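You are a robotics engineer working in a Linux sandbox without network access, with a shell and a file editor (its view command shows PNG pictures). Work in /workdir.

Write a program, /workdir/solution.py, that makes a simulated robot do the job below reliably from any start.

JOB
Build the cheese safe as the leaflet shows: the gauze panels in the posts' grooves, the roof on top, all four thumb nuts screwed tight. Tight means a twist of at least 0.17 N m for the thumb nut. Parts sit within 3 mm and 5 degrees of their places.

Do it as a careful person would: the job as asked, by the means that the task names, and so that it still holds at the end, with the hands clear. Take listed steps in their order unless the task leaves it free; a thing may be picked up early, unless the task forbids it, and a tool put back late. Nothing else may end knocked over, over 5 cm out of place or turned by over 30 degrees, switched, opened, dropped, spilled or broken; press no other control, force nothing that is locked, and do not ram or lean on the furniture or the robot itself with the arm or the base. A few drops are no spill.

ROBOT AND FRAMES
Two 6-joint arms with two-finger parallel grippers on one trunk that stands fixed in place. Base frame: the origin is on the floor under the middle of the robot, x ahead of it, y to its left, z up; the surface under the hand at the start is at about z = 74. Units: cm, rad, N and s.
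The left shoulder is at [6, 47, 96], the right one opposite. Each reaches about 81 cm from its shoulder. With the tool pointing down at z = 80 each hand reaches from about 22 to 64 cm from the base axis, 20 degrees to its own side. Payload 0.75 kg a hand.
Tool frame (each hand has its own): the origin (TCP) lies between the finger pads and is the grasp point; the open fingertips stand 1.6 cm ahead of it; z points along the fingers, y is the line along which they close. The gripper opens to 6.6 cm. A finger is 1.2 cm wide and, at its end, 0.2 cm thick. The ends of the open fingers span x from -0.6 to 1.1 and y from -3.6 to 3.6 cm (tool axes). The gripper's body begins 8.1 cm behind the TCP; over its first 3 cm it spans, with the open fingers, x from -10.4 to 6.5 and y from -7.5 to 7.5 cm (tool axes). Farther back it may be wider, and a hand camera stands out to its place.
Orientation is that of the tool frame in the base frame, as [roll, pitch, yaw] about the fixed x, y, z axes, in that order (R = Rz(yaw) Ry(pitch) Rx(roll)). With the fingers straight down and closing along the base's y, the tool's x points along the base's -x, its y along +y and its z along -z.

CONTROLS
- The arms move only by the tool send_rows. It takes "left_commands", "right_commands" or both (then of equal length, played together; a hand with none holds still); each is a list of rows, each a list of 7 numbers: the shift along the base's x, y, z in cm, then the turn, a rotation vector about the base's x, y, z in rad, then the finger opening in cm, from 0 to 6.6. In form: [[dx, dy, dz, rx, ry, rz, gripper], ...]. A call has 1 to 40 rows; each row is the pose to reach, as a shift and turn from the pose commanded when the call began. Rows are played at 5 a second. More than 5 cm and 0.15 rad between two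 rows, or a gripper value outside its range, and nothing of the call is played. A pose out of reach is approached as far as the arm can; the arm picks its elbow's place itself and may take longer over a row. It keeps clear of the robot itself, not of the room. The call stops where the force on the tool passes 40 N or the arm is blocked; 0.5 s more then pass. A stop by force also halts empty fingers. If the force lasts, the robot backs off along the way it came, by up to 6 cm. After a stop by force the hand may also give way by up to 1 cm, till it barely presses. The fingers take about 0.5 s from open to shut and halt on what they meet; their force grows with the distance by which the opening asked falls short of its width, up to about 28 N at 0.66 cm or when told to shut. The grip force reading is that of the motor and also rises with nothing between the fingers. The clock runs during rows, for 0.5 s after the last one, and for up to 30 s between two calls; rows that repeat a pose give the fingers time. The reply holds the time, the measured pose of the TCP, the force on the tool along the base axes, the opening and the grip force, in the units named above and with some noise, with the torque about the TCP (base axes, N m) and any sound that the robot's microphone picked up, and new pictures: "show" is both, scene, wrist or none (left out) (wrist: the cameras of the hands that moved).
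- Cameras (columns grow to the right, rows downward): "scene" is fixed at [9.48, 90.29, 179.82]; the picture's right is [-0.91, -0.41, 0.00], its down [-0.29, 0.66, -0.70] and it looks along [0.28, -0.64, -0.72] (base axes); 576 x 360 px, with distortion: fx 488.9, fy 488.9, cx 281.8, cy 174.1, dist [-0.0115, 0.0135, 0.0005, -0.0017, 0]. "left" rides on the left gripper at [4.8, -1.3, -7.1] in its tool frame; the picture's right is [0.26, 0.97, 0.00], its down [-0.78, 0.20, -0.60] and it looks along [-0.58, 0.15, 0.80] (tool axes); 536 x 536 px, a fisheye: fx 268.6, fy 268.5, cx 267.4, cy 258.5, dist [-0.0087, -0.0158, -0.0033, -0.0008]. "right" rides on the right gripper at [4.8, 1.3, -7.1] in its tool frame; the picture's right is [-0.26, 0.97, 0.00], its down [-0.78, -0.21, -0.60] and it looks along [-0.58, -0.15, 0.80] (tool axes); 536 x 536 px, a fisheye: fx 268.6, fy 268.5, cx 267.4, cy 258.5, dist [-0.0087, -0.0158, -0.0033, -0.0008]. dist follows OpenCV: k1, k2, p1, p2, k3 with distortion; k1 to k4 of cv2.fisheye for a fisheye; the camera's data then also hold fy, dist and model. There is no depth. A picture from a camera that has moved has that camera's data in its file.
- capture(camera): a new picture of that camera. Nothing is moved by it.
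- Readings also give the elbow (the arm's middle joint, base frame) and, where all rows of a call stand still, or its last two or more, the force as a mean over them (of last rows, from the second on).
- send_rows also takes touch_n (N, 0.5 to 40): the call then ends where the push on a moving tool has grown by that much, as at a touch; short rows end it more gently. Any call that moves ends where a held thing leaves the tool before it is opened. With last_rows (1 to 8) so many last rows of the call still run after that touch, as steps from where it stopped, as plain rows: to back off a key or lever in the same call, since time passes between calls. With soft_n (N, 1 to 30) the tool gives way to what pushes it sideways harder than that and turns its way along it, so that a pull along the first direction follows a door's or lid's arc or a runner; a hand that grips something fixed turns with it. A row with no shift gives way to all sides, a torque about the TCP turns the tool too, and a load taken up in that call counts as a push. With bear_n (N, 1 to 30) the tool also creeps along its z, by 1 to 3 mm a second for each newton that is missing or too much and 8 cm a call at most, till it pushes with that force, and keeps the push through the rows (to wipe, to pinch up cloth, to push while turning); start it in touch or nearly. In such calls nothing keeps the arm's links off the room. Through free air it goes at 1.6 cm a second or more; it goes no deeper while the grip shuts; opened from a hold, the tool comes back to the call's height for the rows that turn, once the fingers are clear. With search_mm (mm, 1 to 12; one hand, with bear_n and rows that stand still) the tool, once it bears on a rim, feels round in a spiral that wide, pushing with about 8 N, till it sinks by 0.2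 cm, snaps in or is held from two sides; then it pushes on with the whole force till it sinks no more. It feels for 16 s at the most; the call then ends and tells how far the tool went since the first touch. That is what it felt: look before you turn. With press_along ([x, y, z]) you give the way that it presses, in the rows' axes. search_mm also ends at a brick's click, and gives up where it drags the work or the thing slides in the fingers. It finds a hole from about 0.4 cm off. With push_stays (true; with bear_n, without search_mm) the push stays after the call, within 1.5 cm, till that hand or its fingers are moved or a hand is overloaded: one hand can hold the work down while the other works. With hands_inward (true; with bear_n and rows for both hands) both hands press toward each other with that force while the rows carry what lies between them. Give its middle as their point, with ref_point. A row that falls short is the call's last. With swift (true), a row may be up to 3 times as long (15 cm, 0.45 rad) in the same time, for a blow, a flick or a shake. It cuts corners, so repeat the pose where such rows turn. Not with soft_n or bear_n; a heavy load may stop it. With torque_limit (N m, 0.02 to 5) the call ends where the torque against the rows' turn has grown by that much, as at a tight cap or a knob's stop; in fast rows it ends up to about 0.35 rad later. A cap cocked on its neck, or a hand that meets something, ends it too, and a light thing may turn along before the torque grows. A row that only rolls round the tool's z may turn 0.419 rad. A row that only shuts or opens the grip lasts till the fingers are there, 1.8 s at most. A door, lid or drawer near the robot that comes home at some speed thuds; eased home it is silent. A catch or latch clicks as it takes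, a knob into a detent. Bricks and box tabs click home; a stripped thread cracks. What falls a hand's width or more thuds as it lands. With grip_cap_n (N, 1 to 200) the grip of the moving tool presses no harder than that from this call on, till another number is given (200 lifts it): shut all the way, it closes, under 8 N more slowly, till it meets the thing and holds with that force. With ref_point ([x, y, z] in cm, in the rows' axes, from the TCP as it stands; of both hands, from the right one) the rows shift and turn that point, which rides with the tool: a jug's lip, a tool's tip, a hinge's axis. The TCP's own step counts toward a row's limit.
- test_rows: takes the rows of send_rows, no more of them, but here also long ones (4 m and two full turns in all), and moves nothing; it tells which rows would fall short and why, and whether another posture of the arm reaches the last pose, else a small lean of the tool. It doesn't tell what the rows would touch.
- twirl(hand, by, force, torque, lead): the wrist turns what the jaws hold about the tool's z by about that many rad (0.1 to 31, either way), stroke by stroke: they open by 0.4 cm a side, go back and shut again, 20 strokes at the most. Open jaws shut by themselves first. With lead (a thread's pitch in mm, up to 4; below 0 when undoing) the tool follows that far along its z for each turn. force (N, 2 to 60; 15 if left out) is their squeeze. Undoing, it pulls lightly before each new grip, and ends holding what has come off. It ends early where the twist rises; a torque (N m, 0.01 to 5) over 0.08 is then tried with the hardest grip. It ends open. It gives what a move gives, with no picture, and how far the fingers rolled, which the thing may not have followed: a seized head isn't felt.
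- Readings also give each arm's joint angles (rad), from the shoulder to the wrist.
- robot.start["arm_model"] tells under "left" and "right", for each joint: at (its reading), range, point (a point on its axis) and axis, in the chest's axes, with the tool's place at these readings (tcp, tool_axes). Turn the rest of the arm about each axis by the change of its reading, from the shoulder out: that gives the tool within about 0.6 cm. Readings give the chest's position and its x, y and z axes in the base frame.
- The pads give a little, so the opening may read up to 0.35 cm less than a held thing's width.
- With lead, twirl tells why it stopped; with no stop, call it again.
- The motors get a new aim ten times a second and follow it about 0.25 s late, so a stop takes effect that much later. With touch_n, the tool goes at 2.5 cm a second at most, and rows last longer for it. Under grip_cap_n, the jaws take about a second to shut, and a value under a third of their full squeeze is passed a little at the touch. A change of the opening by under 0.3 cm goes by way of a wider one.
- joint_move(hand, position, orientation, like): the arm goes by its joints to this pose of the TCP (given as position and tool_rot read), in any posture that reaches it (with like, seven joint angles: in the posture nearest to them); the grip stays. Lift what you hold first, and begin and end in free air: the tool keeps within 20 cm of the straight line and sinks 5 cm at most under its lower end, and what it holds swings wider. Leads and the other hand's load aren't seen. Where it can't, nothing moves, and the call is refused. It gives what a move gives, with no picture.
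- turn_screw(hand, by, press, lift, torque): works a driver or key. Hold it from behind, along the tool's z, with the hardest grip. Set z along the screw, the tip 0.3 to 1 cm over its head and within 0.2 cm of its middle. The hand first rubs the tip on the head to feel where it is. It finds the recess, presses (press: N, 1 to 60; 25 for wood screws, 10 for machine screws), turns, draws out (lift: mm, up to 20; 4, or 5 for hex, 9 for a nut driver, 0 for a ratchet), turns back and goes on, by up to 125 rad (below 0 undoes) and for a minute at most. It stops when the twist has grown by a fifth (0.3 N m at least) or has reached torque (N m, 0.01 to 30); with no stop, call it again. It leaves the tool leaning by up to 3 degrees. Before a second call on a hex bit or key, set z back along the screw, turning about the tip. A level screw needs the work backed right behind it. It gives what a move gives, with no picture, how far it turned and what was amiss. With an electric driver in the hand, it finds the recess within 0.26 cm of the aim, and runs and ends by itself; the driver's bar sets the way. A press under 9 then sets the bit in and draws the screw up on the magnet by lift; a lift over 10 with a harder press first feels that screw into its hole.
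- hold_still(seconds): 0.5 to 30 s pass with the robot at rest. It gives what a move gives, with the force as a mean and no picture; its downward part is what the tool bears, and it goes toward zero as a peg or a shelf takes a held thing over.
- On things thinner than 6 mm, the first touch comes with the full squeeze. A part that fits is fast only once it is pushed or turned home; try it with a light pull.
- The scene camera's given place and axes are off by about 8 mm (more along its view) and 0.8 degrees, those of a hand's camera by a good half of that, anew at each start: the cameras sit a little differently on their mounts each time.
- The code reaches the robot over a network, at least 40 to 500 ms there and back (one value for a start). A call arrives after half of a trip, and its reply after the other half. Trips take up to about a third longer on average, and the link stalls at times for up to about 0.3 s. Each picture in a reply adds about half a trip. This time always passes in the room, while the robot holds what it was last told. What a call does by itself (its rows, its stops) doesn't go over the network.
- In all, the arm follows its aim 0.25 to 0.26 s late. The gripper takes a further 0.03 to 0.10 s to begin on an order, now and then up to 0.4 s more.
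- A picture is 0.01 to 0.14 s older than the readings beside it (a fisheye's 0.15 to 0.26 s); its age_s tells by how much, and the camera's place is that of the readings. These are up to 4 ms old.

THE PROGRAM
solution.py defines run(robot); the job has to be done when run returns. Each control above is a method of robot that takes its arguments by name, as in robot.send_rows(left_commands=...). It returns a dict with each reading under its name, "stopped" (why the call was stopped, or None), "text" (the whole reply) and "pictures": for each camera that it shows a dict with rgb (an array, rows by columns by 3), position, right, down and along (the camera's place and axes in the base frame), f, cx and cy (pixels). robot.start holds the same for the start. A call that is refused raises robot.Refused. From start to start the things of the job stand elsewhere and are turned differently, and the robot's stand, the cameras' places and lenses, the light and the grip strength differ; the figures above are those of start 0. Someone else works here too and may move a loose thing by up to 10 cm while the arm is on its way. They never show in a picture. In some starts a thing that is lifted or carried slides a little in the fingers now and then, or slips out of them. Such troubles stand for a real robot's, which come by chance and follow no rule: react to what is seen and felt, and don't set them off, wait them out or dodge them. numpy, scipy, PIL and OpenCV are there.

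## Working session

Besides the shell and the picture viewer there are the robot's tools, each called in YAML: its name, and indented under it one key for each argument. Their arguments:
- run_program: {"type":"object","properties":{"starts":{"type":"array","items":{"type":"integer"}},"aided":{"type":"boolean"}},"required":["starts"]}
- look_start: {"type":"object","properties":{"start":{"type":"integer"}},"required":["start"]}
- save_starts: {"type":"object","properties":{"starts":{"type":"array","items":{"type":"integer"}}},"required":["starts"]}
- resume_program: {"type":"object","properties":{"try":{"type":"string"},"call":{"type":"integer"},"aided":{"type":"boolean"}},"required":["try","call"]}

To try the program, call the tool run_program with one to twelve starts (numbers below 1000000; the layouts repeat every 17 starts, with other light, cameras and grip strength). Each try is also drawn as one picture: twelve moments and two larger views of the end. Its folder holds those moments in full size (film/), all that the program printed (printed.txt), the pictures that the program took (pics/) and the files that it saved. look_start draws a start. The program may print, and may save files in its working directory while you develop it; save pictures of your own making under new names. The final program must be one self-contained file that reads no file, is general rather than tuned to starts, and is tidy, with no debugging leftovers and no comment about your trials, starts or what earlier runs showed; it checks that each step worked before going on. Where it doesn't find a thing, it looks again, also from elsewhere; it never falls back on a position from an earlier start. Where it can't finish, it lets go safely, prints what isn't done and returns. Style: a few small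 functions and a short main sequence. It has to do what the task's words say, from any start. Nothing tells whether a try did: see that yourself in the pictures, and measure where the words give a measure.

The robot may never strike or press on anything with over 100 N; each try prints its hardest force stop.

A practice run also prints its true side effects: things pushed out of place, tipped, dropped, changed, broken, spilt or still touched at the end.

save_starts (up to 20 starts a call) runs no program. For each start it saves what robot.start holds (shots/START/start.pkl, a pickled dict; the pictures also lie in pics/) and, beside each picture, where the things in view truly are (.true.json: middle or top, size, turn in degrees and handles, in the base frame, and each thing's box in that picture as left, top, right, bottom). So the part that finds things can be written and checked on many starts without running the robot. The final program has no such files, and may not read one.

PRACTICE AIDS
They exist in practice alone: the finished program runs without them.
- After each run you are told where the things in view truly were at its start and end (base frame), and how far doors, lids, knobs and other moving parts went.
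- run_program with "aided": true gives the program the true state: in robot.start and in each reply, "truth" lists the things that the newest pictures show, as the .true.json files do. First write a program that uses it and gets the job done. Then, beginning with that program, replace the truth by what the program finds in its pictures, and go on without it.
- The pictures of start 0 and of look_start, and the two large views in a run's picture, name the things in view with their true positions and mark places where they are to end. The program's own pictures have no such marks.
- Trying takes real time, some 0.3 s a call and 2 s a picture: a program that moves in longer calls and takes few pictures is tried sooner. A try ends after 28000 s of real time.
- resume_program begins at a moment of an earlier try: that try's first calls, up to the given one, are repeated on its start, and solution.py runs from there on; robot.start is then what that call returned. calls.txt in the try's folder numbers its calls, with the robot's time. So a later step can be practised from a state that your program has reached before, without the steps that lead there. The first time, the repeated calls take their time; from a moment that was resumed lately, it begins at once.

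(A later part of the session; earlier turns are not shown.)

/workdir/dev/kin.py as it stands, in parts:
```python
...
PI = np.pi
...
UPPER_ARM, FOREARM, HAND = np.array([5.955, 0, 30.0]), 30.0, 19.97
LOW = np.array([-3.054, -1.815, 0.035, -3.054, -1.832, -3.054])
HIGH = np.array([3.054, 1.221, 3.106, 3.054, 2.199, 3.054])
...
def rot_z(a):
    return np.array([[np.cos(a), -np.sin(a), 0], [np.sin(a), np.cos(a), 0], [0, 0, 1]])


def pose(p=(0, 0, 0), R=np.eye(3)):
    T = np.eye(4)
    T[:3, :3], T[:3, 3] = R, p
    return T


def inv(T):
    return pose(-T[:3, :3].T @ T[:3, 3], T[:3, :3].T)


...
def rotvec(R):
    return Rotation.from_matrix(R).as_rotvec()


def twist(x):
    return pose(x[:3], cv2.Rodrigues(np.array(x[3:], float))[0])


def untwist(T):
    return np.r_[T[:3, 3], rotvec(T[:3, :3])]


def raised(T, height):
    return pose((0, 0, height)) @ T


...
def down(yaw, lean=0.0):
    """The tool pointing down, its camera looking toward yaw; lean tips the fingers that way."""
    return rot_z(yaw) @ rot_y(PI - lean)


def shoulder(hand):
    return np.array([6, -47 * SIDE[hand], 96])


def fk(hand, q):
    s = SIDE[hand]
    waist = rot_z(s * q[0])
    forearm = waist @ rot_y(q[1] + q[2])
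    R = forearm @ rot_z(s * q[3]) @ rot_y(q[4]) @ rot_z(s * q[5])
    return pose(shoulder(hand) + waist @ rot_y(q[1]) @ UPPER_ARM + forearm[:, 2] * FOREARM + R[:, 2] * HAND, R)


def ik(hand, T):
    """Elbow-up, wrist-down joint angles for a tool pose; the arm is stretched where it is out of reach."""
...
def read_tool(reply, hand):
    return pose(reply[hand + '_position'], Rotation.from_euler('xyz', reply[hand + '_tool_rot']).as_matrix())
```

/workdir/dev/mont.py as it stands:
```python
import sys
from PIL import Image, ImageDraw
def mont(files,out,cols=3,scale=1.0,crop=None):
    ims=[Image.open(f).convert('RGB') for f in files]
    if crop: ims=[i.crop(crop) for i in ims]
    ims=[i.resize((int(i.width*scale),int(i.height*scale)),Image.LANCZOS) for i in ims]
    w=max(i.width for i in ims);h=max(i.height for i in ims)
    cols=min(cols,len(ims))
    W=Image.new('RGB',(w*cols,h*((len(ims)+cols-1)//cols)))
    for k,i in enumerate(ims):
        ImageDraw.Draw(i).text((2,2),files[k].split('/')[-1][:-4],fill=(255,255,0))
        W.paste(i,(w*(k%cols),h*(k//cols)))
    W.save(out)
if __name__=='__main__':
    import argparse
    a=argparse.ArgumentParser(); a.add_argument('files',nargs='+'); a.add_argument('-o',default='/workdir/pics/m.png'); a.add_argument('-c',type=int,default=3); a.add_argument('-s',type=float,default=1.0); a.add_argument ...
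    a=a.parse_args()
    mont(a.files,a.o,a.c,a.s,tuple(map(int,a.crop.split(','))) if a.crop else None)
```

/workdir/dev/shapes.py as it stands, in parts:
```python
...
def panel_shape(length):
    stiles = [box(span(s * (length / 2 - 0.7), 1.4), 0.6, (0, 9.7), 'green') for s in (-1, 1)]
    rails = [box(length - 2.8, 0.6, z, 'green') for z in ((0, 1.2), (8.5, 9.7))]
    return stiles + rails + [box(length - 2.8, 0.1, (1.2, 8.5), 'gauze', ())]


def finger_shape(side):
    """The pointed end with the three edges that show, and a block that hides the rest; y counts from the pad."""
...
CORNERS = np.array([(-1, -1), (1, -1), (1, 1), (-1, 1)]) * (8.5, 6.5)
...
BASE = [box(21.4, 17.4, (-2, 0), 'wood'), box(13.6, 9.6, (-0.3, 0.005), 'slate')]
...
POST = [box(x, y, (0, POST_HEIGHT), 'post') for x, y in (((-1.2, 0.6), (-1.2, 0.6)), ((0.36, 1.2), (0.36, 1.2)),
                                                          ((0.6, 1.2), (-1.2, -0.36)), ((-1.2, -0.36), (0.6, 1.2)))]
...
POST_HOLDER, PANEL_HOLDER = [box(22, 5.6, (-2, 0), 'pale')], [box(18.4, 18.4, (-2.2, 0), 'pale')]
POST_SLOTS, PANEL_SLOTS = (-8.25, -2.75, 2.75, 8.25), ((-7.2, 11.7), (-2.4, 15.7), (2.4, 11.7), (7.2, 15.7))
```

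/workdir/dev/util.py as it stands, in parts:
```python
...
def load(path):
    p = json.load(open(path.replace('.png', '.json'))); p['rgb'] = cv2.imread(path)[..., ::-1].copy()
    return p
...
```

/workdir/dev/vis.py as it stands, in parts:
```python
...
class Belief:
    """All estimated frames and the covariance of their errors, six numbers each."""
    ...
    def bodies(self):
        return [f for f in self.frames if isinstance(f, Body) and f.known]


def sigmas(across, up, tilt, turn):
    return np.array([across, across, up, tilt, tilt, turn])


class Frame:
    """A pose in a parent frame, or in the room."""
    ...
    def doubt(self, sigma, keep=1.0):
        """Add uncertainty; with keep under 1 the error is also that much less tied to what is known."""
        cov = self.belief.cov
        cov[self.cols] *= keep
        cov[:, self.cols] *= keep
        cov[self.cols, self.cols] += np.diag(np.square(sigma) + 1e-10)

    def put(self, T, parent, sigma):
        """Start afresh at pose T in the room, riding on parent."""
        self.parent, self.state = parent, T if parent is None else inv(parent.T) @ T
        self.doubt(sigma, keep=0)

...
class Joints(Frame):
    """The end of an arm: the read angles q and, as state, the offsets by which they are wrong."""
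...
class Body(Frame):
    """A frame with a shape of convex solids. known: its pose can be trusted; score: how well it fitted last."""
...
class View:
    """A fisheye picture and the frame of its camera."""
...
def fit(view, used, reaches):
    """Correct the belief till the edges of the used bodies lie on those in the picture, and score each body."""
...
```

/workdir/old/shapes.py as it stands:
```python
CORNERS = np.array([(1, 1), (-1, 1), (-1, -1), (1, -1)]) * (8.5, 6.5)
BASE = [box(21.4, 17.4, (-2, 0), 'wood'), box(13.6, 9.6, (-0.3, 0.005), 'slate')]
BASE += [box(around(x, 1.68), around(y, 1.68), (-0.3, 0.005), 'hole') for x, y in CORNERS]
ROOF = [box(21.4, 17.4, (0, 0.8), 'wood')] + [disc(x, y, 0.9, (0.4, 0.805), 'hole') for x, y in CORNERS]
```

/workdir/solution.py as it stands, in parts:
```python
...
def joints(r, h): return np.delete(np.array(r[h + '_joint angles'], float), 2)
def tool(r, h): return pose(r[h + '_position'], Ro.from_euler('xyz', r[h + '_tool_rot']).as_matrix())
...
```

View /workdir/pics/m.png

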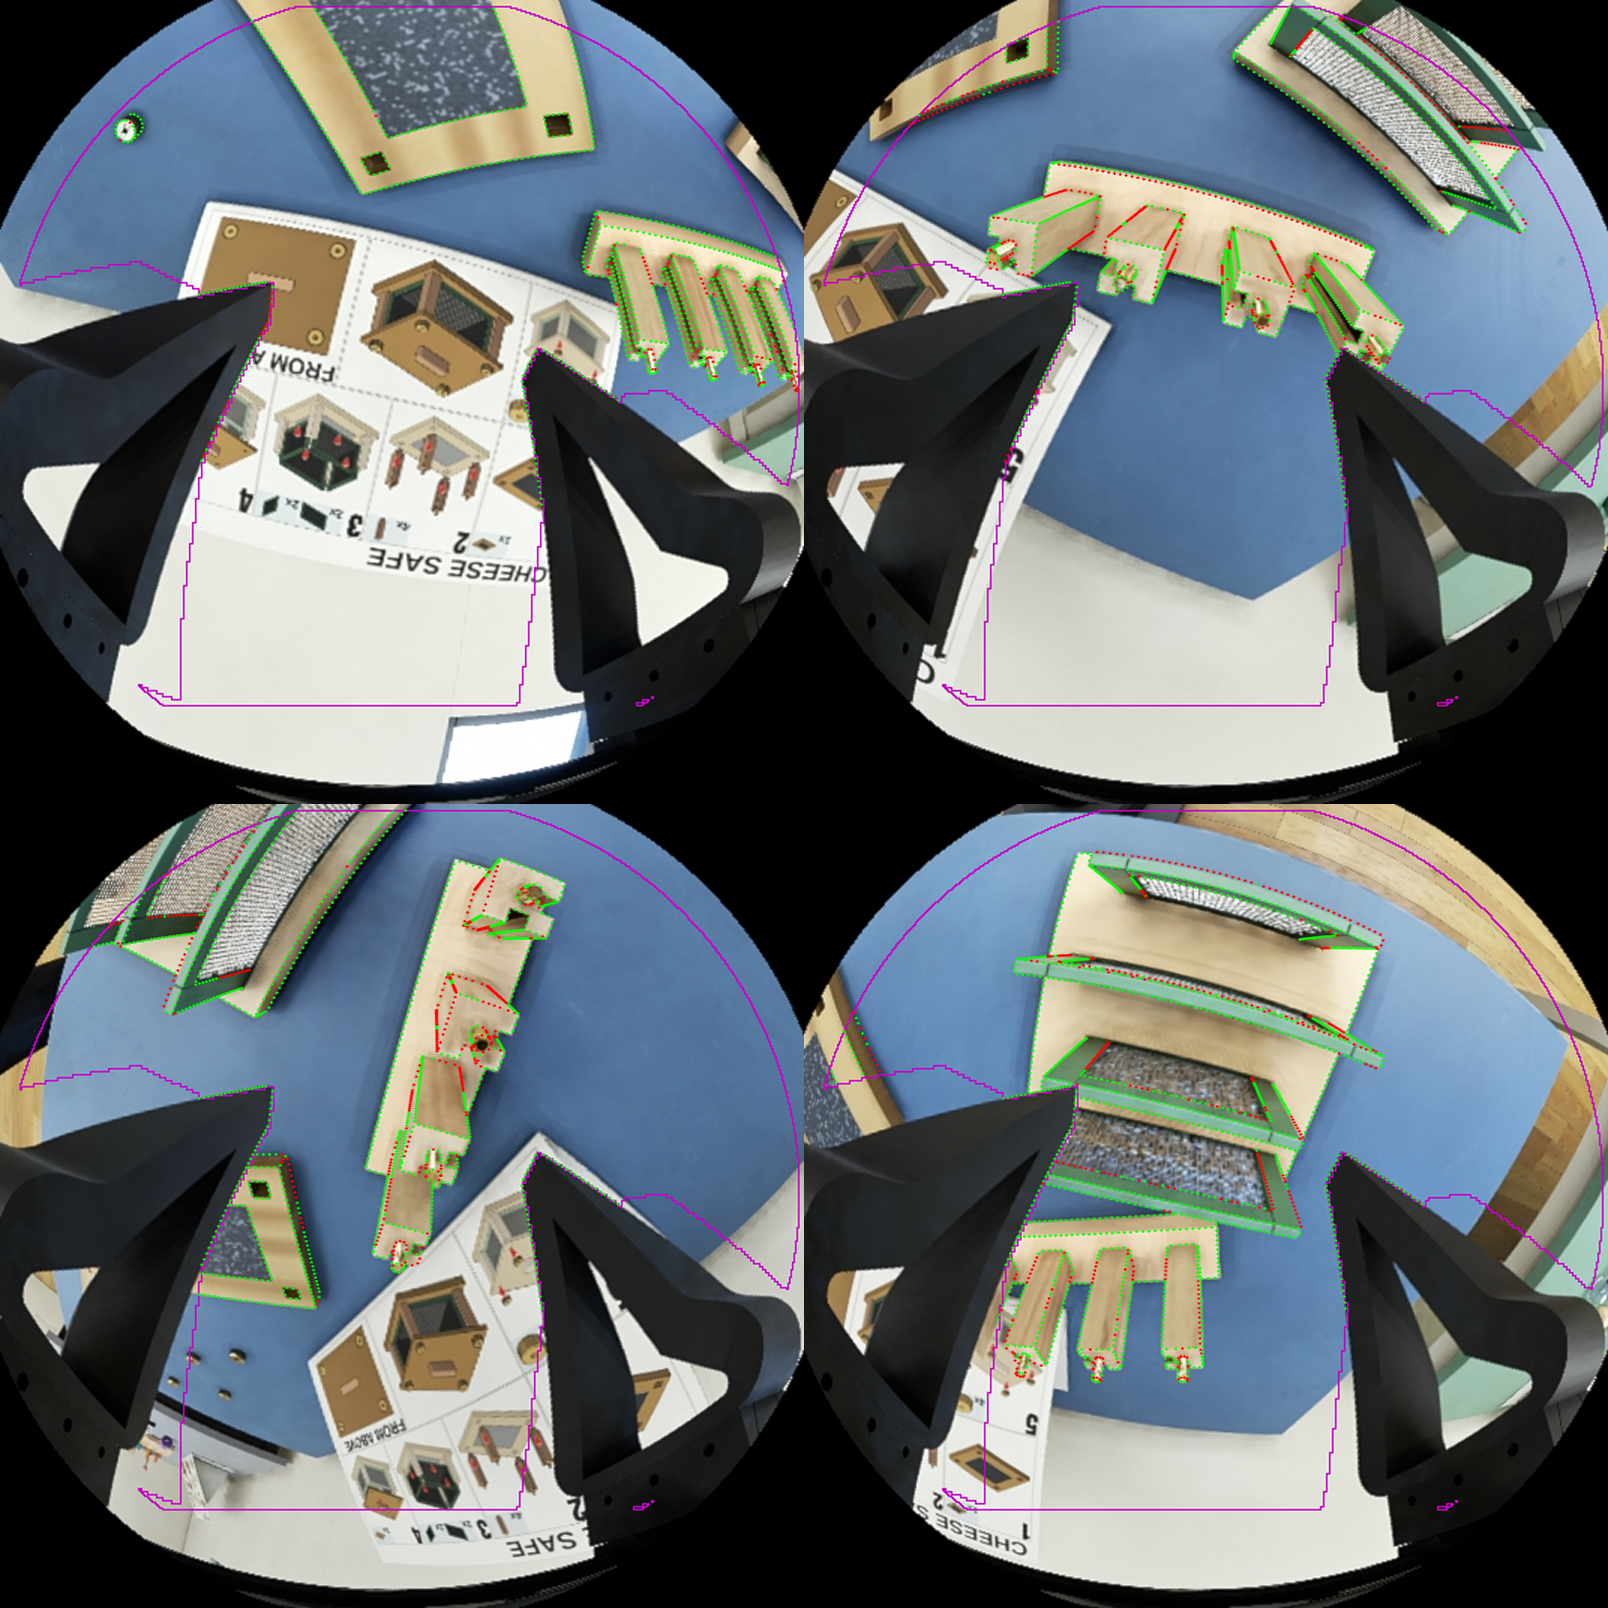

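```bash
cd /workdir; cat > dev/arm.py <<'E'
# ---------------------------------------------------------------- one arm

MOUNT = dict(left=(4.78, -1.26, -7.03, -0.5441, -0.4185, 1.264), right=(4.83, 1.25, -7.01, -0.4485, -0.5822, 1.7588))
SWAY = sigmas(0.06, 0.06, 0.002, 0.002)
OPEN, REACH = 6.6, 59.3


class Arm:
    """Moves the true tool, as calibrated by the pictures, and makes up for the friction in the joints."""

    def __init__(self, robot, belief, hand):
        self.robot, self.hand, self.opening, self.held = robot, hand, OPEN, None
        self.joints = Joints(belief, hand)
        self.tool = Frame(belief, np.eye(4), self.joints, SWAY)
        self.camera = Frame(belief, twist(MOUNT[hand]), self.tool, sigmas(0.4, 0.4, 0.012, 0.012))
        self.fingers = [Body(belief, 'finger', finger_shape(s), parent=self.tool) for s in (-1, 1)]
        self.read(robot.start)
        self.aim = fk(hand, self.joints.q + np.mean(self.play(self.joints.q), 0))

    def read(self, reply):
        q = ik(self.hand, read_tool(reply, self.hand))
        keep = np.exp(-np.linalg.norm(q - self.joints.q) / 0.4)
        self.tool.state = twist(keep * untwist(self.tool.state))
        self.tool.doubt(SWAY * np.sqrt(1 - keep ** 2), keep)
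        self.joints.q, self.reply, self.gap = q, reply, reply[self.hand + '_finger_gap']
        for side, finger in zip((-1, 1), self.fingers):
            finger.state = pose((0, side * self.gap / 2, 0))

    def angles(self, T):
        return ik(self.hand, T @ inv(self.tool.state)) - self.joints.state

    def wrist(self, T):
        return T[:3, 3] - HAND * T[:3, 2] - shoulder(self.hand)

    def strain(self, T):
        """Zero for an easy pose, over 100 for one that the arm cannot take."""
        stretch, q = np.linalg.norm(self.wrist(T)), self.angles(T)
        room = min((q - LOW).min(), (HIGH - q).min())
        return max(0, stretch - 55.5) ** 2 + 100 * (stretch > REACH) + 100 * (room < 0.06) + 10 * max(0, 0.3 - room)

    def nearest(self, T):
        """The pose, drawn in toward the shoulder as far as the reach demands."""
        w = self.wrist(T)
        share = np.sqrt(max(57.5 ** 2 - w[2] ** 2, 1)) / np.hypot(*w[:2])
        return pose(np.r_[w[:2], 0] * min(0, share - 1)) @ T

    def play(self, q):
        """How far each joint's command leads the joint while it falls, and while it rises."""
        radius = np.hypot(*self.wrist(fk(self.hand, q))[:2])
        return 1e-3 * np.array([[-2.6, -0.85 * radius, -15, -3.5, -3.5, -3], [2.6, -3, -1, 3.5, 4.5, 3]])

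    def send(self, aims, opening=None, **options):
        self.opening = self.opening if opening is None else opening
        rows = [[*(T[:3, 3] - self.aim[:3, 3]), *rotvec(T[:3, :3] @ self.aim[:3, :3].T), self.opening] for T in aims]
        self.aim = aims[-1]
        self.read(self.robot.send_rows(**{self.hand + '_commands': np.array(rows).tolist()}, **options))
        if self.reply['stopped'] or 'bear_n' in options:
            self.aim = fk(self.hand, self.joints.q + np.mean(self.play(self.joints.q), 0))

    def course(self, stops, speed):
        """Commands that lead smoothly through the given joint angles, and the way each joint goes last."""
        stops = np.array([self.joints.q] + list(stops))
        poses = [fk(self.hand, q) for q in stops]
        steps = [max(np.linalg.norm(untwist(inv(a) @ b)[:3]) / 3.6, np.abs(dq).max() / 0.11, 1e-3)
                 for a, b, dq in zip(poses, poses[1:], np.diff(stops, axis=0))]
        mark, count = np.r_[0, np.cumsum(steps)], int(1.5 * sum(steps) / speed) + 3
        while True:
            at = mark[-1] * (1 - np.cos(PI * np.arange(1, count + 1) / count)) / 2
            q, lead, way, aims = self.joints.q, ik(self.hand, self.aim) - self.joints.q, np.zeros(6), [self.aim]
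            for goal in np.transpose([np.interp(at, mark, column) for column in stops.T]):
                moves = np.abs(goal - q) > 3e-4
                way = np.where(moves, np.sign(goal - q), way)
                lead, q = np.where(way == 0, lead, np.where(way < 0, *self.play(goal))), np.where(moves, goal, q)
                aims.append(fk(self.hand, q + lead))
            change = np.array([untwist(inv(a) @ b) for a, b in zip(aims, aims[1:])])
            if np.linalg.norm(change[:, :3], axis=1).max() < 4.9 and np.linalg.norm(change[:, 3:], axis=1).max() < 0.147:
                return aims[1:], way
            aims_too_far = count > 400
            if aims_too_far:
                raise Failure('no smooth way for the %s arm' % self.hand)
            count += 1 + count // 8

    def move(self, *poses, speed=1.0, opening=None, free=True, look=False, **options):
        """Go through the poses. free: nothing is touched at the end, so the joints' lead can be taken as usual."""
        before = self.joints.q
        aims, way = self.course([np.clip(self.angles(T), LOW + 0.03, HIGH - 0.03) for T in poses], speed)
        aims += aims[-1:] * (1 + look)
        for first in range(0, len(aims), 40):
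            last = first + 40 >= len(aims)
            self.send(aims[first:first + 40], opening, **options, **({'show': 'wrist'} if look and last else {}))
            if self.reply['stopped']:
                return False
        q = self.joints.q
        lead, usual = ik(self.hand, self.aim) - q, np.where(way < 0, *self.play(q))
        note('move', self, poses[-1], way, lead, usual)  # DEV
        if free:
            self.aim = fk(self.hand, q + np.where((way != 0) & (np.abs(q - before) > 1e-3), lead + 0.8 * (usual - lead), lead))
        return True

    def line(self, T):
        """Poses on the straight line from the tool to T."""
        here = self.tool.T
        x = untwist(inv(here) @ T)
        return [here @ twist(x * s) for s in np.linspace(0, 1, 2 + int(np.linalg.norm(x[:3]) / 2))[1:]]

    def grip(self, opening, **options):
        self.send([self.aim] * 3, opening, **options)

    def view(self):
        """A picture from where the arm rests."""
        if self.hand not in (self.reply.get('pictures') or {}) or self.reply is self.robot.start:
            self.send([self.aim], show='wrist')
        return View(self.reply['pictures'][self.hand], self.camera)


class Failure(Exception):
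    """A step did not work."""


E
cat > dev/devhead.py <<'E'
import pickle, time
LOG = []
np.set_printoptions(precision=3, suppress=True, linewidth=200)
D = np.radians
def note(kind, *a):
    if kind == 'move':
        arm, T, way, lead, usual = a
        LOG.append(dict(kind=kind, h=arm.hand, q=arm.joints.q, goal=arm.angles(T), way=way, lead=lead, usual=usual, force=arm.reply[arm.hand + '_contact_force']))
    if kind == 'view':
        view, arm, used = a
        im = cv2.resize(view.rgb.astype(np.uint8), None, fx=1.5, fy=1.5, interpolation=cv2.INTER_CUBIC)
        if hasattr(view, 'last'):
            for p, g in zip(view.last[1], view.last[5]): cv2.circle(im, np.int32(((p + .5) * 1.5 - .5) * 16), 12, (0, 255, 0) if g else (255, 0, 0), -1, cv2.LINE_AA, 4)
        k = sum(l['kind'] == 'view' for l in LOG)
        cv2.imwrite('v%03d.jpg' % k, im[..., ::-1], [1, 88])
        print('  v%03d c%d' % (k, Spy.calls), arm.hand[0], ' '.join('%s:%.2f/%d' % (b.name, b.score, b.count) for b in used if b.count))
        LOG.append(dict(kind=kind, h=arm.hand, call=Spy.calls))
class Spy:
    calls = 0
    def __init__(s, robot): s.robot = robot; s.start = robot.start; s.Refused = robot.Refused; s.t0 = time.time()
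    def __getattr__(s, name):
        def call(**kw):
            if hasattr(Spy, 'belief'):
                pickle.dump(Spy.belief, open('b%03d.pkl' % Spy.calls, 'wb')) if False else None
            t = time.time(); r = getattr(s.robot, name)(**kw); Spy.calls += 1
            LOG.append(dict(kind='call', name=name, kw=kw, reply=r, real=time.time() - t))
            if r.get('stopped'): print('  STOP c%d' % Spy.calls, r['stopped'])
            return r
        return call
def run(robot):
    robot = Spy(robot)
    try: main(robot)
    finally:
        print('calls', Spy.calls, 'real', round(time.time() - robot.t0), 'in calls', round(sum(l.get('real', 0) for l in LOG)))
        pickle.dump(LOG, open('log.pkl', 'wb'))
def tpose(t, dz=0): return pose(np.array(t['centre']) + [0, 0, dz], rot_z(D(t['yaw'])))
def extra(r):
    skip = ('clock', 'left_', 'right_', 'chest', 'left joints', 'right joints', 'truth')
    return ' | '.join(l for l in r['text'].split('\n') if not l.startswith(skip))[:600]
E
cat > dev/exp5.py <<'E'
def main(robot):
    B=Belief(); L=Arm(robot,B,'left'); R=Arm(robot,B,'right')
    tr={t['name']:t for t in robot.start['truth']}
    def mk(n,sh,t,dz):
        b=Body(B,n,sh,tpose(t,dz),None,sigmas(.3,.03,.001,.03)); b.known=True; return b
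    base=mk('base',BASE,tr['cheese safe base'],1); ph=mk('ph',POST_HOLDER,tr['post holder'],1); nh=mk('nh',PANEL_HOLDER,tr['panel holder'],1.1)
    posts=[Body(B,'post',POST,pose((x,0,0)),ph,sigmas(.05,.02,.01,.02)) for x in POST_SLOTS]
    pan=[Body(B,'panel',panel_shape(l),pose((0,y,-1.7)),nh,sigmas(.05,.02,.01,.005)) for y,l in PANEL_SLOTS]
    def look(A,reach=(8,4,3),first=False):
        v=A.view()
        for b in (base,): b.doubt(sigmas(.02,.003,0,.001))
        A.joints.doubt(np.full(6,3e-4))
        if first: fit(v,A.fingers,(20,8,4,3)); fit(v,[base],(30,12,6,4))
        used=[b for b in B.bodies() if np.linalg.norm(b.T[:3,3]-A.camera.T[:3,3])<40 and (b.name!='finger' or b in A.fingers)]
        fit(v,used,reach); note('view',v,A,used)
    def settle(A,part,goal,n=3,tol=.04):
        for i in range(n):
            e=untwist(inv(goal())@part.T); e[:3]+=np.cross(e[3:],[0,0,-1.3])
            print('     err',e[:3]*10,e[3:]*1000,A.reply[A.hand+'_contact_force'])
            if np.hypot(*e[:2])<tol or i==n-1: break
            A.move(goal()@inv(part.state))
    R.move(pose([25,-40,100],down(0)))
    c=base.T[:3,3]; az=np.arctan2(c[1]-47,c[0]-6)
    L.move(pose([30,25,102],down(az)))
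    for k,(d,yaw,lean) in enumerate((((-3,0,22),0,0),((0,0,22),120,10),((0,0,22),-120,10),((0,0,20),0,25))):
        L.move(pose(c+rot_z(az)@d,down(az+D(yaw),D(lean))),look=True); look(L,(12,6,4,3),first=k==0)
    print(L.joints.state)
    for k,(post,off) in enumerate(zip(posts[::-1],(0,.1,.2,.3))):
        seat=pose(np.r_[CORNERS[k],0],rot_z(k*PI/2))
        grips=[pose((0,0,8.6),down(a*PI/2))@pose((-.3,0,0)) for a in range(4)]
        G=min(grips,key=lambda G:L.strain(post.T@G)+L.strain(base.T@seat@G)+abs(L.angles(post.T@G)[5])*.1+abs(L.angles(base.T@seat@G)[5])*.1)
        L.move(raised(post.T@G,13),raised(post.T@G,7),opening=4.5,look=True); look(L)
        L.move(*L.line(post.T@G),speed=.6); print('grasp err',untwist(inv(post.T@G)@L.tool.T)); L.move(post.T@G)
        print('grasp err',untwist(inv(post.T@G)@L.tool.T))
        L.grip(0); print('gap',L.gap,L.reply['left_grip_force'])
        post.put(post.T,L.tool,sigmas(.15,.1,.02,.04))
        L.move(*L.line(raised(L.tool.T,3)),speed=.4); 
        L.move(*L.line(raised(L.tool.T,11)),look=True); look(L,(12,6,4,3)); print('grip',untwist(G@post.state),L.gap)
        goal=lambda h:lambda:base.T@raised(seat,h)@pose((off,0,0))
        L.move(L.nearest(goal(13.5)()@inv(post.state)),goal(5)()@inv(post.state),look=True); post.doubt(sigmas(.03,.03,.005,.005)); look(L)
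        L.move(*L.line(goal(1.8)()@inv(post.state)),look=True); look(L); print('grip',untwist(G@post.state))
        settle(L,post,goal(1.7),5)
        L.move(*L.line(goal(-.7)()@inv(post.state)),speed=.12,free=False,look=True)
        e=untwist(inv(base.T@seat)@post.T); print('down',e,L.reply['left_contact_force'],extra(L.reply)); 
        post.doubt(sigmas(.1,.2,.02,.01)); base.doubt(sigmas(.2,0,0,.02)); look(L); e=untwist(inv(base.T@seat)@post.T); print('seen',e)
        if e[2]>.5:
            t=time.time(); L.send([L.aim]*3,bear_n=10,search_mm=4,show='wrist'); print('search',time.time()-t,extra(L.reply))
            post.doubt(sigmas(.1,.2,.02,.01)); base.doubt(sigmas(.2,0,0,.02)); look(L); e=untwist(inv(base.T@seat)@post.T); print('seen',e)
        if k==0:
            L.move(*L.line(raised(L.tool.T,-1)),speed=.2,free=False); print('press',L.reply['left_contact_force'],extra(L.reply))
            L.move(*L.line(raised(L.tool.T,.6)),speed=.2,free=False,look=True); print('pull',L.reply['left_contact_force'],extra(L.reply),[t for t in L.reply['truth'] if 'base' in t['name']])
            L.move(*L.line(raised(L.tool.T,-1)),speed=.2,free=False)
        L.grip(4.5); post.put(base.T@seat,base,sigmas(.04,.03,.02,.03))
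        L.move(*L.line(raised(L.tool.T,7)),look=True); base.doubt(sigmas(.1,0,0,.01)); look(L); print('placed',untwist(inv(seat)@post.state))
        L.move(L.nearest(raised(L.tool.T,6)))
E
cat > build.sh <<'E'
#!/bin/bash
cd /workdir/dev; cat kin.py shapes.py vis.py arm.py "$@" > ../solution.py; python3 -m py_compile ../solution.py
E
chmod +x build.sh; ./build.sh devhead.py exp5.py; python3 -c "
import pickle
s=pickle.load(open('shots/9/start.pkl','rb')); print(s['left_position'],s['right_position'])"; python3 -c "
import json
print([t['name'] for t in json.load(open('shots/9/pics/000_scene.true.json'))['things']])"
```

```text
[35.11, 35.68, 102.23] [35.32, -2.84, 100.79]
['cheese safe base', 'corner post', 'corner post', 'corner post', 'corner post', 'short gauze panel', 'long gauze panel', 'short gauze panel', 'long gauze panel', 'cheese safe roof', 'thumb nut', 'thumb nut', 'thumb nut', 'thumb nut', 'panel holder', 'post holder']
```

run_program:
  starts: [9]
  aided: true

```text
start 9: the program ran to its end; ended at 216 s after 75 calls; force stops 0; side effects: none; picture: runs/007_start9/film.png
truly, at the start (base frame, cm): cheese safe base middle [38.7, 16.8, 75.0], turned -174.0 degrees; corner post middle [50.5, 47.4, 81.0], turned -92.0 degrees; corner post middle [50.3, 41.9, 81.0], turned -92.0 degrees; corner post middle [50.1, 36.4, 81.0], turned -92.0 degrees; corner post middle [49.9, 30.9, 81.0], turned -92.0 degrees; short gauze panel middle [25.9, 39.6, 79.3], turned -88.0 degrees; long gauze panel middle [30.7, 39.8, 79.3], turned -88.0 degrees; short gauze panel middle [35.5, 40.0, 79.3], turned -88.0 degrees; long gauze panel middle [40.3, 40.1, 79.3], turned -88.0 degrees; cheese safe roof middle [29.5, -15.1, 75.9],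 turned -98.0 degrees; thumb nut middle [56.0, -10.3, 74.6], turned -16.0 degrees; thumb nut middle [50.7, -33.1, 74.6], turned 157.0 degrees; thumb nut middle [53.2, -5.0, 74.6], turned 65.0 degrees; thumb nut middle [43.5, -5.9, 74.6], turned 90.0 degrees; panel holder middle [33.1, 39.9, 75.1], turned -88.0 degrees; post holder middle [50.2, 39.1, 75.0], turned -92.0 degrees
truly, at the end (base frame, cm): cheese safe base middle [38.8, 16.8, 75.0], turned -175.0 degrees; corner post middle [47.8, 11.2, 81.0], turned 96.0 degrees; corner post middle [30.9, 9.5, 81.0], turned 6.0 degrees; corner post middle [29.7, 22.4, 81.0], turned -85.0 degrees; corner post middle [46.6, 24.1, 81.0], turned -174.0 degrees; short gauze panel middle [25.9, 39.6, 79.3], turned -88.0 degrees; long gauze panel middle [30.7, 39.8, 79.3], turned -88.0 degrees; short gauze panel middle [35.5, 40.0, 79.3], turned -88.0 degrees; long gauze panel middle [40.3, 40.1, 79.3], turned -88.0 degrees; cheese safe roof middle [29.5, -15.1, 75.9], turned -98.0 degrees; thumb nut middle [56.0, -10.3, 74.6], turned -16.0 degrees; thumb nut middle [50.7, -33.1, 74.6], turned 157.0 degrees; thumb nut middle [53.2, -5.0, 74.6], turned 65.0 degrees; thumb nut middle [43.5, -5.9, 74.6], turned 90.0 degrees; leaflet middle [67.7, 17.6, 87.3], turned -89.0 degrees; post holder middle [50.2, 39.2, 75.0], turned -92.0 degrees
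ger:1.00/19 base:0.87/253 nh:0.98/53 post:0.42/234 post:0.52/140 panel:0.80/20 panel:0.71/42 panel:0.18/28
grip [-0.081 -0.001  0.13  -0.003  0.002 -0.004]
     err [ 0.016 -0.991  2.27 ] [-5.182  2.78   3.784] [2.2, -4.4, 5.1]
     err [-0.395  1.361 -2.76 ] [ 6.662  1.13  -3.83 ] [-0.9, 1.7, 2.5]
     err [ 0.866 -2.95   1.245] [-5.445  1.86   0.699] [-1.8, 1.3, -8.2]
     err [0.587 0.248 1.21 ] [ 0.424 -1.354 -2.685] [9.0, -13.7, -4.1]
     err [-2.015  2.863 -2.419] [10.614  5.324 -4.036] [-1.2, 3.0, 1.4]
down [ 0.154 -0.067 -0.037 -0.007 -0.001  0.003] [0.3, -1.2, 15.4] 
  v020 c56 l finger:0.97/34 finger:0.95/20 base:0.94/264 nh:0.98/42 post:0.38/237 post:0.49/119 panel:0.92/12 panel:0.33/6
seen [ 0.118 -0.024  0.009 -0.002  0.005  0.004]
  v021 c58 l finger:1.00/51 finger:1.00/48 base:0.86/295 nh:1.00/74 post:0.29/145 post:0.55/116 post:0.40/20 panel:0.96/52
placed [0.002 0.001 0.001 0.001 0.004 0.006]
  v022 c60 l finger:1.00/51 finger:1.00/48 base:0.86/22 ph:0.70/198 nh:0.75/125 post:0.39/155 post:0.00/3 panel:0.31/68
grasp err [-0.067 -0.202 -0.153  0.004 -0.    -0.004]
grasp err [-0.011  0.055  0.096 -0.002 -0.     0.004]
gap 2.28 32.1
  v023 c65 l finger:0.90/31 finger:0.95/19 ph:0.72/160 nh:0.64/107 post:0.74/333 post:0.14/29 panel:1.00/6 panel:0.67/156
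grip [-0.003 -0.099  0.26  -0.007  0.    -0.014] 2.28
  v024 c66 l finger:0.71/31 finger:1.00/19 base:0.77/215 ph:0.98/42 nh:1.00/19 post:0.68/320 post:0.53/64 post:0.63/134 panel:0.89/18 panel:0.93/15
  v025 c67 l finger:0.72/32 finger:0.95/19 base:0.90/234 ph:1.00/37 nh:1.00/10 post:0.51/306 post:0.58/72 post:0.72/95 panel:1.00/3
grip [-0.039 -0.054  0.263 -0.005  0.004 -0.013]
     err [ 1.601 -1.773  0.302] [-1.775 -8.341  3.779] [0.6, -0.1, 4.5]
     err [-1.076  0.502  1.841] [ 1.666  4.996 -0.137] [19.2, -18.1, -1.8]
     err [ 1.128  0.364 -2.409] [-0.208 -3.41   1.272] [-0.1, 0.3, 3.1]
     err [0.489 1.099 0.644] [ 1.738 -1.047 -1.691] [-3.1, 1.8, -8.6]
     err [-0.626 -0.381  0.049] [-2.357  2.872 -1.259] [-16.6, 15.3, -1.2]
down [-0.008 -0.264 -0.067 -0.011  0.014  0.001] [5.1, -5.7, 10.6] 
  v026 c72 l finger:0.74/31 finger:1.00/18 base:0.92/241 ph:0.95/21 nh:1.00/7 post:0.53/314 post:0.47/62 post:0.61/70
seen [ 0.083 -0.199  0.018  0.002  0.     0.009]
  v027 c74 l finger:1.00/51 finger:0.98/48 base:0.78/255 ph:0.98/50 nh:0.92/25 post:0.50/213 post:0.60/130 post:0.64/138 panel:0.80/5 panel:0.88/26
placed [-0.013 -0.007 -0.    -0.004  0.001 -0.006]
calls 75 real 292 in calls 275
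```

```bash
cd /workdir; cat runs/007_start9/printed.txt | cut -c1-220 | head -75
```

```text
  v000 c3 l finger:0.98/50 finger:0.98/46 base:0.99/306 ph:0.95/111 nh:0.98/96 post:0.71/85 post:0.43/84 panel:0.67/6 panel:0.80/50 panel:0.70/61 panel:0.92/86
  v001 c4 l finger:0.96/51 finger:0.85/46 base:0.99/322 post:0.50/42
  v002 c6 l finger:0.75/51 finger:0.72/46 base:0.99/306 nh:1.00/93 panel:0.85/74 panel:0.66/41 panel:0.69/26
  v003 c7 l finger:1.00/51 finger:0.96/46 base:1.00/274 ph:0.97/59 nh:1.00/1 post:0.78/23 post:0.48/97
[-0.049 -0.004  0.001  0.116  0.008 -0.009]
  v004 c8 l finger:0.96/51 finger:0.88/48 base:0.82/192 ph:0.64/154 nh:0.59/138 post:0.68/91 post:0.56/108 post:0.61/153 post:0.38/169 panel:0.40/5 panel:0.68/184
grasp err [ 0.12  -0.038  0.042 -0.    -0.002  0.006]
grasp err [ 0.124 -0.047  0.023  0.003  0.002 -0.003]
gap 2.31 32.2
  v005 c13 l finger:1.00/33 finger:0.96/23 base:0.84/189 ph:0.85/124 nh:0.81/119 post:0.72/87 post:0.50/100 post:0.48/122 post:0.58/296 panel:0.59/75 panel:0.73/176
grip [-0.087  0.043  0.045 -0.005  0.012  0.001] 2.31
  v006 c14 l finger:0.97/33 finger:0.96/23 base:0.75/263 ph:0.73/103 nh:0.52/92 post:0.42/53 post:0.62/265 panel:0.69/42
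  v007 c15 l finger:1.00/34 finger:0.96/23 base:0.79/291 ph:0.85/110 nh:0.94/85 post:0.38/42 post:0.48/281 panel:0.69/29
grip [-0.088  0.027  0.029 -0.01   0.012  0.004]
     err [-0.775 -0.584  1.198] [-2.613  0.577 -0.15 ] [3.0, -2.9, 4.7]
     err [ 0.231 -0.552 -0.3  ] [-2.99   0.572  0.437] [3.8, -1.6, 4.5]
     err [-0.576  0.104 -0.208] [ 1.381 -1.077 -1.52 ] [-14.2, 8.8, -1.4]
     err [-0.816 -1.158  0.033] [-2.442 -0.9   -3.822] [12.7, -5.9, -6.0]
     err [ 0.007 -0.375  0.542] [-3.112 -1.936  4.937] [12.5, -7.0, -3.2]
down [-0.2    0.079 -0.033  0.004  0.01   0.001] [6.5, -2.8, 16.9] 
  v008 c20 l finger:0.63/43 finger:1.00/22 base:0.89/297 ph:1.00/110 nh:0.99/73 post:0.38/32 post:0.55/278 panel:0.80/15
seen [-0.143  0.099 -0.07  -0.009  0.001 -0.   ]
press [5.1, -2.1, 20.5] 
pull [2.4, -2.0, -8.3]  [{'name': 'cheese safe base', 'centre': [38.8, 16.8, 75.0], 'size': [21.4, 17.4, 2.0], 'yaw': -175.0, 'tilt': 0, 'foot_top_z': [74.0, 76.0]}]
  v009 c25 l finger:1.00/51 finger:0.96/48 base:0.79/305 ph:0.72/97 nh:0.62/90 post:0.39/56 post:0.37/169 panel:0.65/48
placed [-0.005 -0.     0.002 -0.004 -0.005  0.   ]
  v010 c27 l finger:1.00/51 finger:1.00/48 base:0.97/98 ph:0.66/176 nh:0.55/127 post:0.66/121 post:0.45/152 post:0.48/151 post:0.36/121 panel:0.68/234
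grasp err [-0.05  -0.02   0.015 -0.001  0.001 -0.003]
grasp err [-0.017 -0.153  0.021  0.006  0.     0.001]
gap 2.32 31.9
  v011 c32 l finger:1.00/30 finger:0.95/22 base:0.98/147 ph:0.73/139 nh:0.67/116 post:0.70/104 post:0.39/120 post:0.67/263 post:0.31/97 panel:0.68/78 panel:0.76/180
grip [-0.231 -0.071  0.076 -0.007  0.03  -0.003] 2.31
  v012 c33 l finger:0.86/29 finger:0.95/22 base:0.83/230 ph:0.92/26 nh:1.00/125 post:0.61/249 post:0.54/81 panel:0.72/181 panel:0.84/171 panel:1.00/4
  v013 c34 l finger:0.90/29 finger:0.95/22 base:0.96/269 ph:0.94/47 nh:0.99/125 post:0.55/252 post:0.46/69 panel:0.63/140 panel:0.73/130
grip [-0.231 -0.04   0.101 -0.002  0.031 -0.004]
     err [0.506 1.305 1.683] [ 4.653 -2.211  0.553] [2.1, -3.0, 5.8]
     err [-0.63   0.745 -0.629] [4.038 0.215 1.302] [0.5, -0.7, 3.4]
     err [-1.846 -0.464 -1.18 ] [-1.949  5.112  1.087] [-5.9, 6.9, -3.5]
     err [ 1.857 -0.777  0.156] [-3.95  -4.513 -4.491] [-0.2, -0.3, -6.8]
     err [ 0.027  1.067 -0.741] [ 4.167 -0.157 -3.592] [8.7, -10.4, -1.6]
down [0.108 0.074 0.042 0.003 0.001 0.001] [-0.7, 0.0, 23.2] 
  v014 c39 l finger:0.93/29 finger:1.00/22 base:0.98/275 ph:0.94/53 nh:0.99/123 post:0.52/246 post:0.45/66 panel:0.70/115 panel:0.66/74
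seen [ 0.018 -0.016  0.057 -0.008  0.008 -0.001]
  v015 c41 l finger:0.82/51 finger:0.90/48 base:0.79/276 ph:0.96/77 nh:0.99/151 post:0.43/150 post:0.50/101 panel:0.75/181 panel:0.83/163 panel:0.33/6 panel:0.71/24
placed [-0.004 -0.003 -0.     0.003  0.001 -0.008]
  v016 c43 l finger:0.80/51 finger:1.00/48 base:0.78/99 ph:1.00/128 nh:0.97/110 post:0.91/98 post:0.59/138 post:0.56/98 panel:0.12/8 panel:0.77/43 panel:0.89/110 panel:0.56/140
grasp err [ 0.048 -0.083 -0.046 -0.001 -0.002 -0.005]
grasp err [-0.02   0.05   0.052  0.004 -0.002  0.002]
gap 2.31 32.0
  v017 c48 l finger:0.91/35 finger:0.95/20 ph:0.99/76 nh:0.97/122 post:0.88/60 post:0.70/237 post:0.21/24 panel:0.55/78 panel:0.84/137 panel:0.72/138 panel:0.66/148
grip [-0.062  0.005  0.106 -0.002  0.006 -0.005] 2.31
  v018 c50 l finger:0.83/35 finger:1.00/19 base:0.74/217 nh:1.00/70 post:0.48/231 post:0.52/122 panel:0.73/41 panel:0.76/97
  v019 c51 l finger:0.83/35 finger:1.00/19 base:0.87/253 nh:0.98/53 post:0.42/234 post:0.52/140 panel:0.80/20 panel:0.71/42 panel:0.18/28
grip [-0.081 -0.001  0.13  -0.003  0.002 -0.004]
     err [ 0.016 -0.991  2.27 ] [-5.182  2.78   3.784] [2.2, -4.4, 5.1]
     err [-0.395  1.361 -2.76 ] [ 6.662  1.13  -3.83 ] [-0.9, 1.7, 2.5]
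     err [ 0.866 -2.95   1.245] [-5.445  1.86   0.699] [-1.8, 1.3, -8.2]
     err [0.587 0.248 1.21 ] [ 0.424 -1.354 -2.685] [9.0, -13.7, -4.1]
     err [-2.015  2.863 -2.419] [10.614  5.324 -4.036] [-1.2, 3.0, 1.4]
down [ 0.154 -0.067 -0.037 -0.007 -0.001  0.003] [0.3, -1.2, 15.4] 
  v020 c56 l finger:0.97/34 finger:0.95/20 base:0.94/264 nh:0.98/42 post:0.38/237 post:0.49/119 panel:0.92/12 panel:0.33/6
seen [ 0.118 -0.024  0.009 -0.002  0.005  0.004]
  v021 c58 l finger:1.00/51 finger:1.00/48 base:0.86/295 nh:1.00/74 post:0.29/145 post:0.55/116 post:0.40/20 panel:0.96/52
placed [0.002 0.001 0.001 0.001 0.004 0.006]
  v022 c60 l finger:1.00/51 finger:1.00/48 base:0.86/22 ph:0.70/198 nh:0.75/125 post:0.39/155 post:0.00/3 panel:0.31/68
grasp err [-0.067 -0.202 -0.153  0.004 -0.    -0.004]
grasp err [-0.011  0.055  0.096 -0.002 -0.     0.004]
gap 2.28 32.1
  v023 c65 l finger:0.90/31 finger:0.95/19 ph:0.72/160 nh:0.64/107 post:0.74/333 post:0.14/29 panel:1.00/6 panel:0.67/156
grip [-0.003 -0.099  0.26  -0.007  0.    -0.014] 2.28
  v024 c66 l finger:0.71/31 finger:1.00/19 base:0.77/215 ph:0.98/42 nh:1.00/19 post:0.68/320 post:0.53/64 post:0.63/134 panel:0.89/18 panel:0.93/15
  v025 c67 l finger:0.72/32 finger:0.95/19 base:0.90/234 ph:1.00/37 nh:1.00/10 post:0.51/306 post:0.58/72 post:0.72/95 panel:1.00/3
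grip [-0.039 -0.054  0.263 -0.005  0.004 -0.013]
     err [ 1.601 -1.773  0.302] [-1.775 -8.341  3.779] [0.6, -0.1, 4.5]
     err [-1.076  0.502  1.841] [ 1.666  4.996 -0.137] [19.2, -18.1, -1.8]
```

```bash
cd /workdir; P=runs/007_start9; python3 dev/mont.py $P/v005.jpg $P/v007.jpg $P/v009.jpg $P/v025.jpg -c 2
```

```text
(no output)
```

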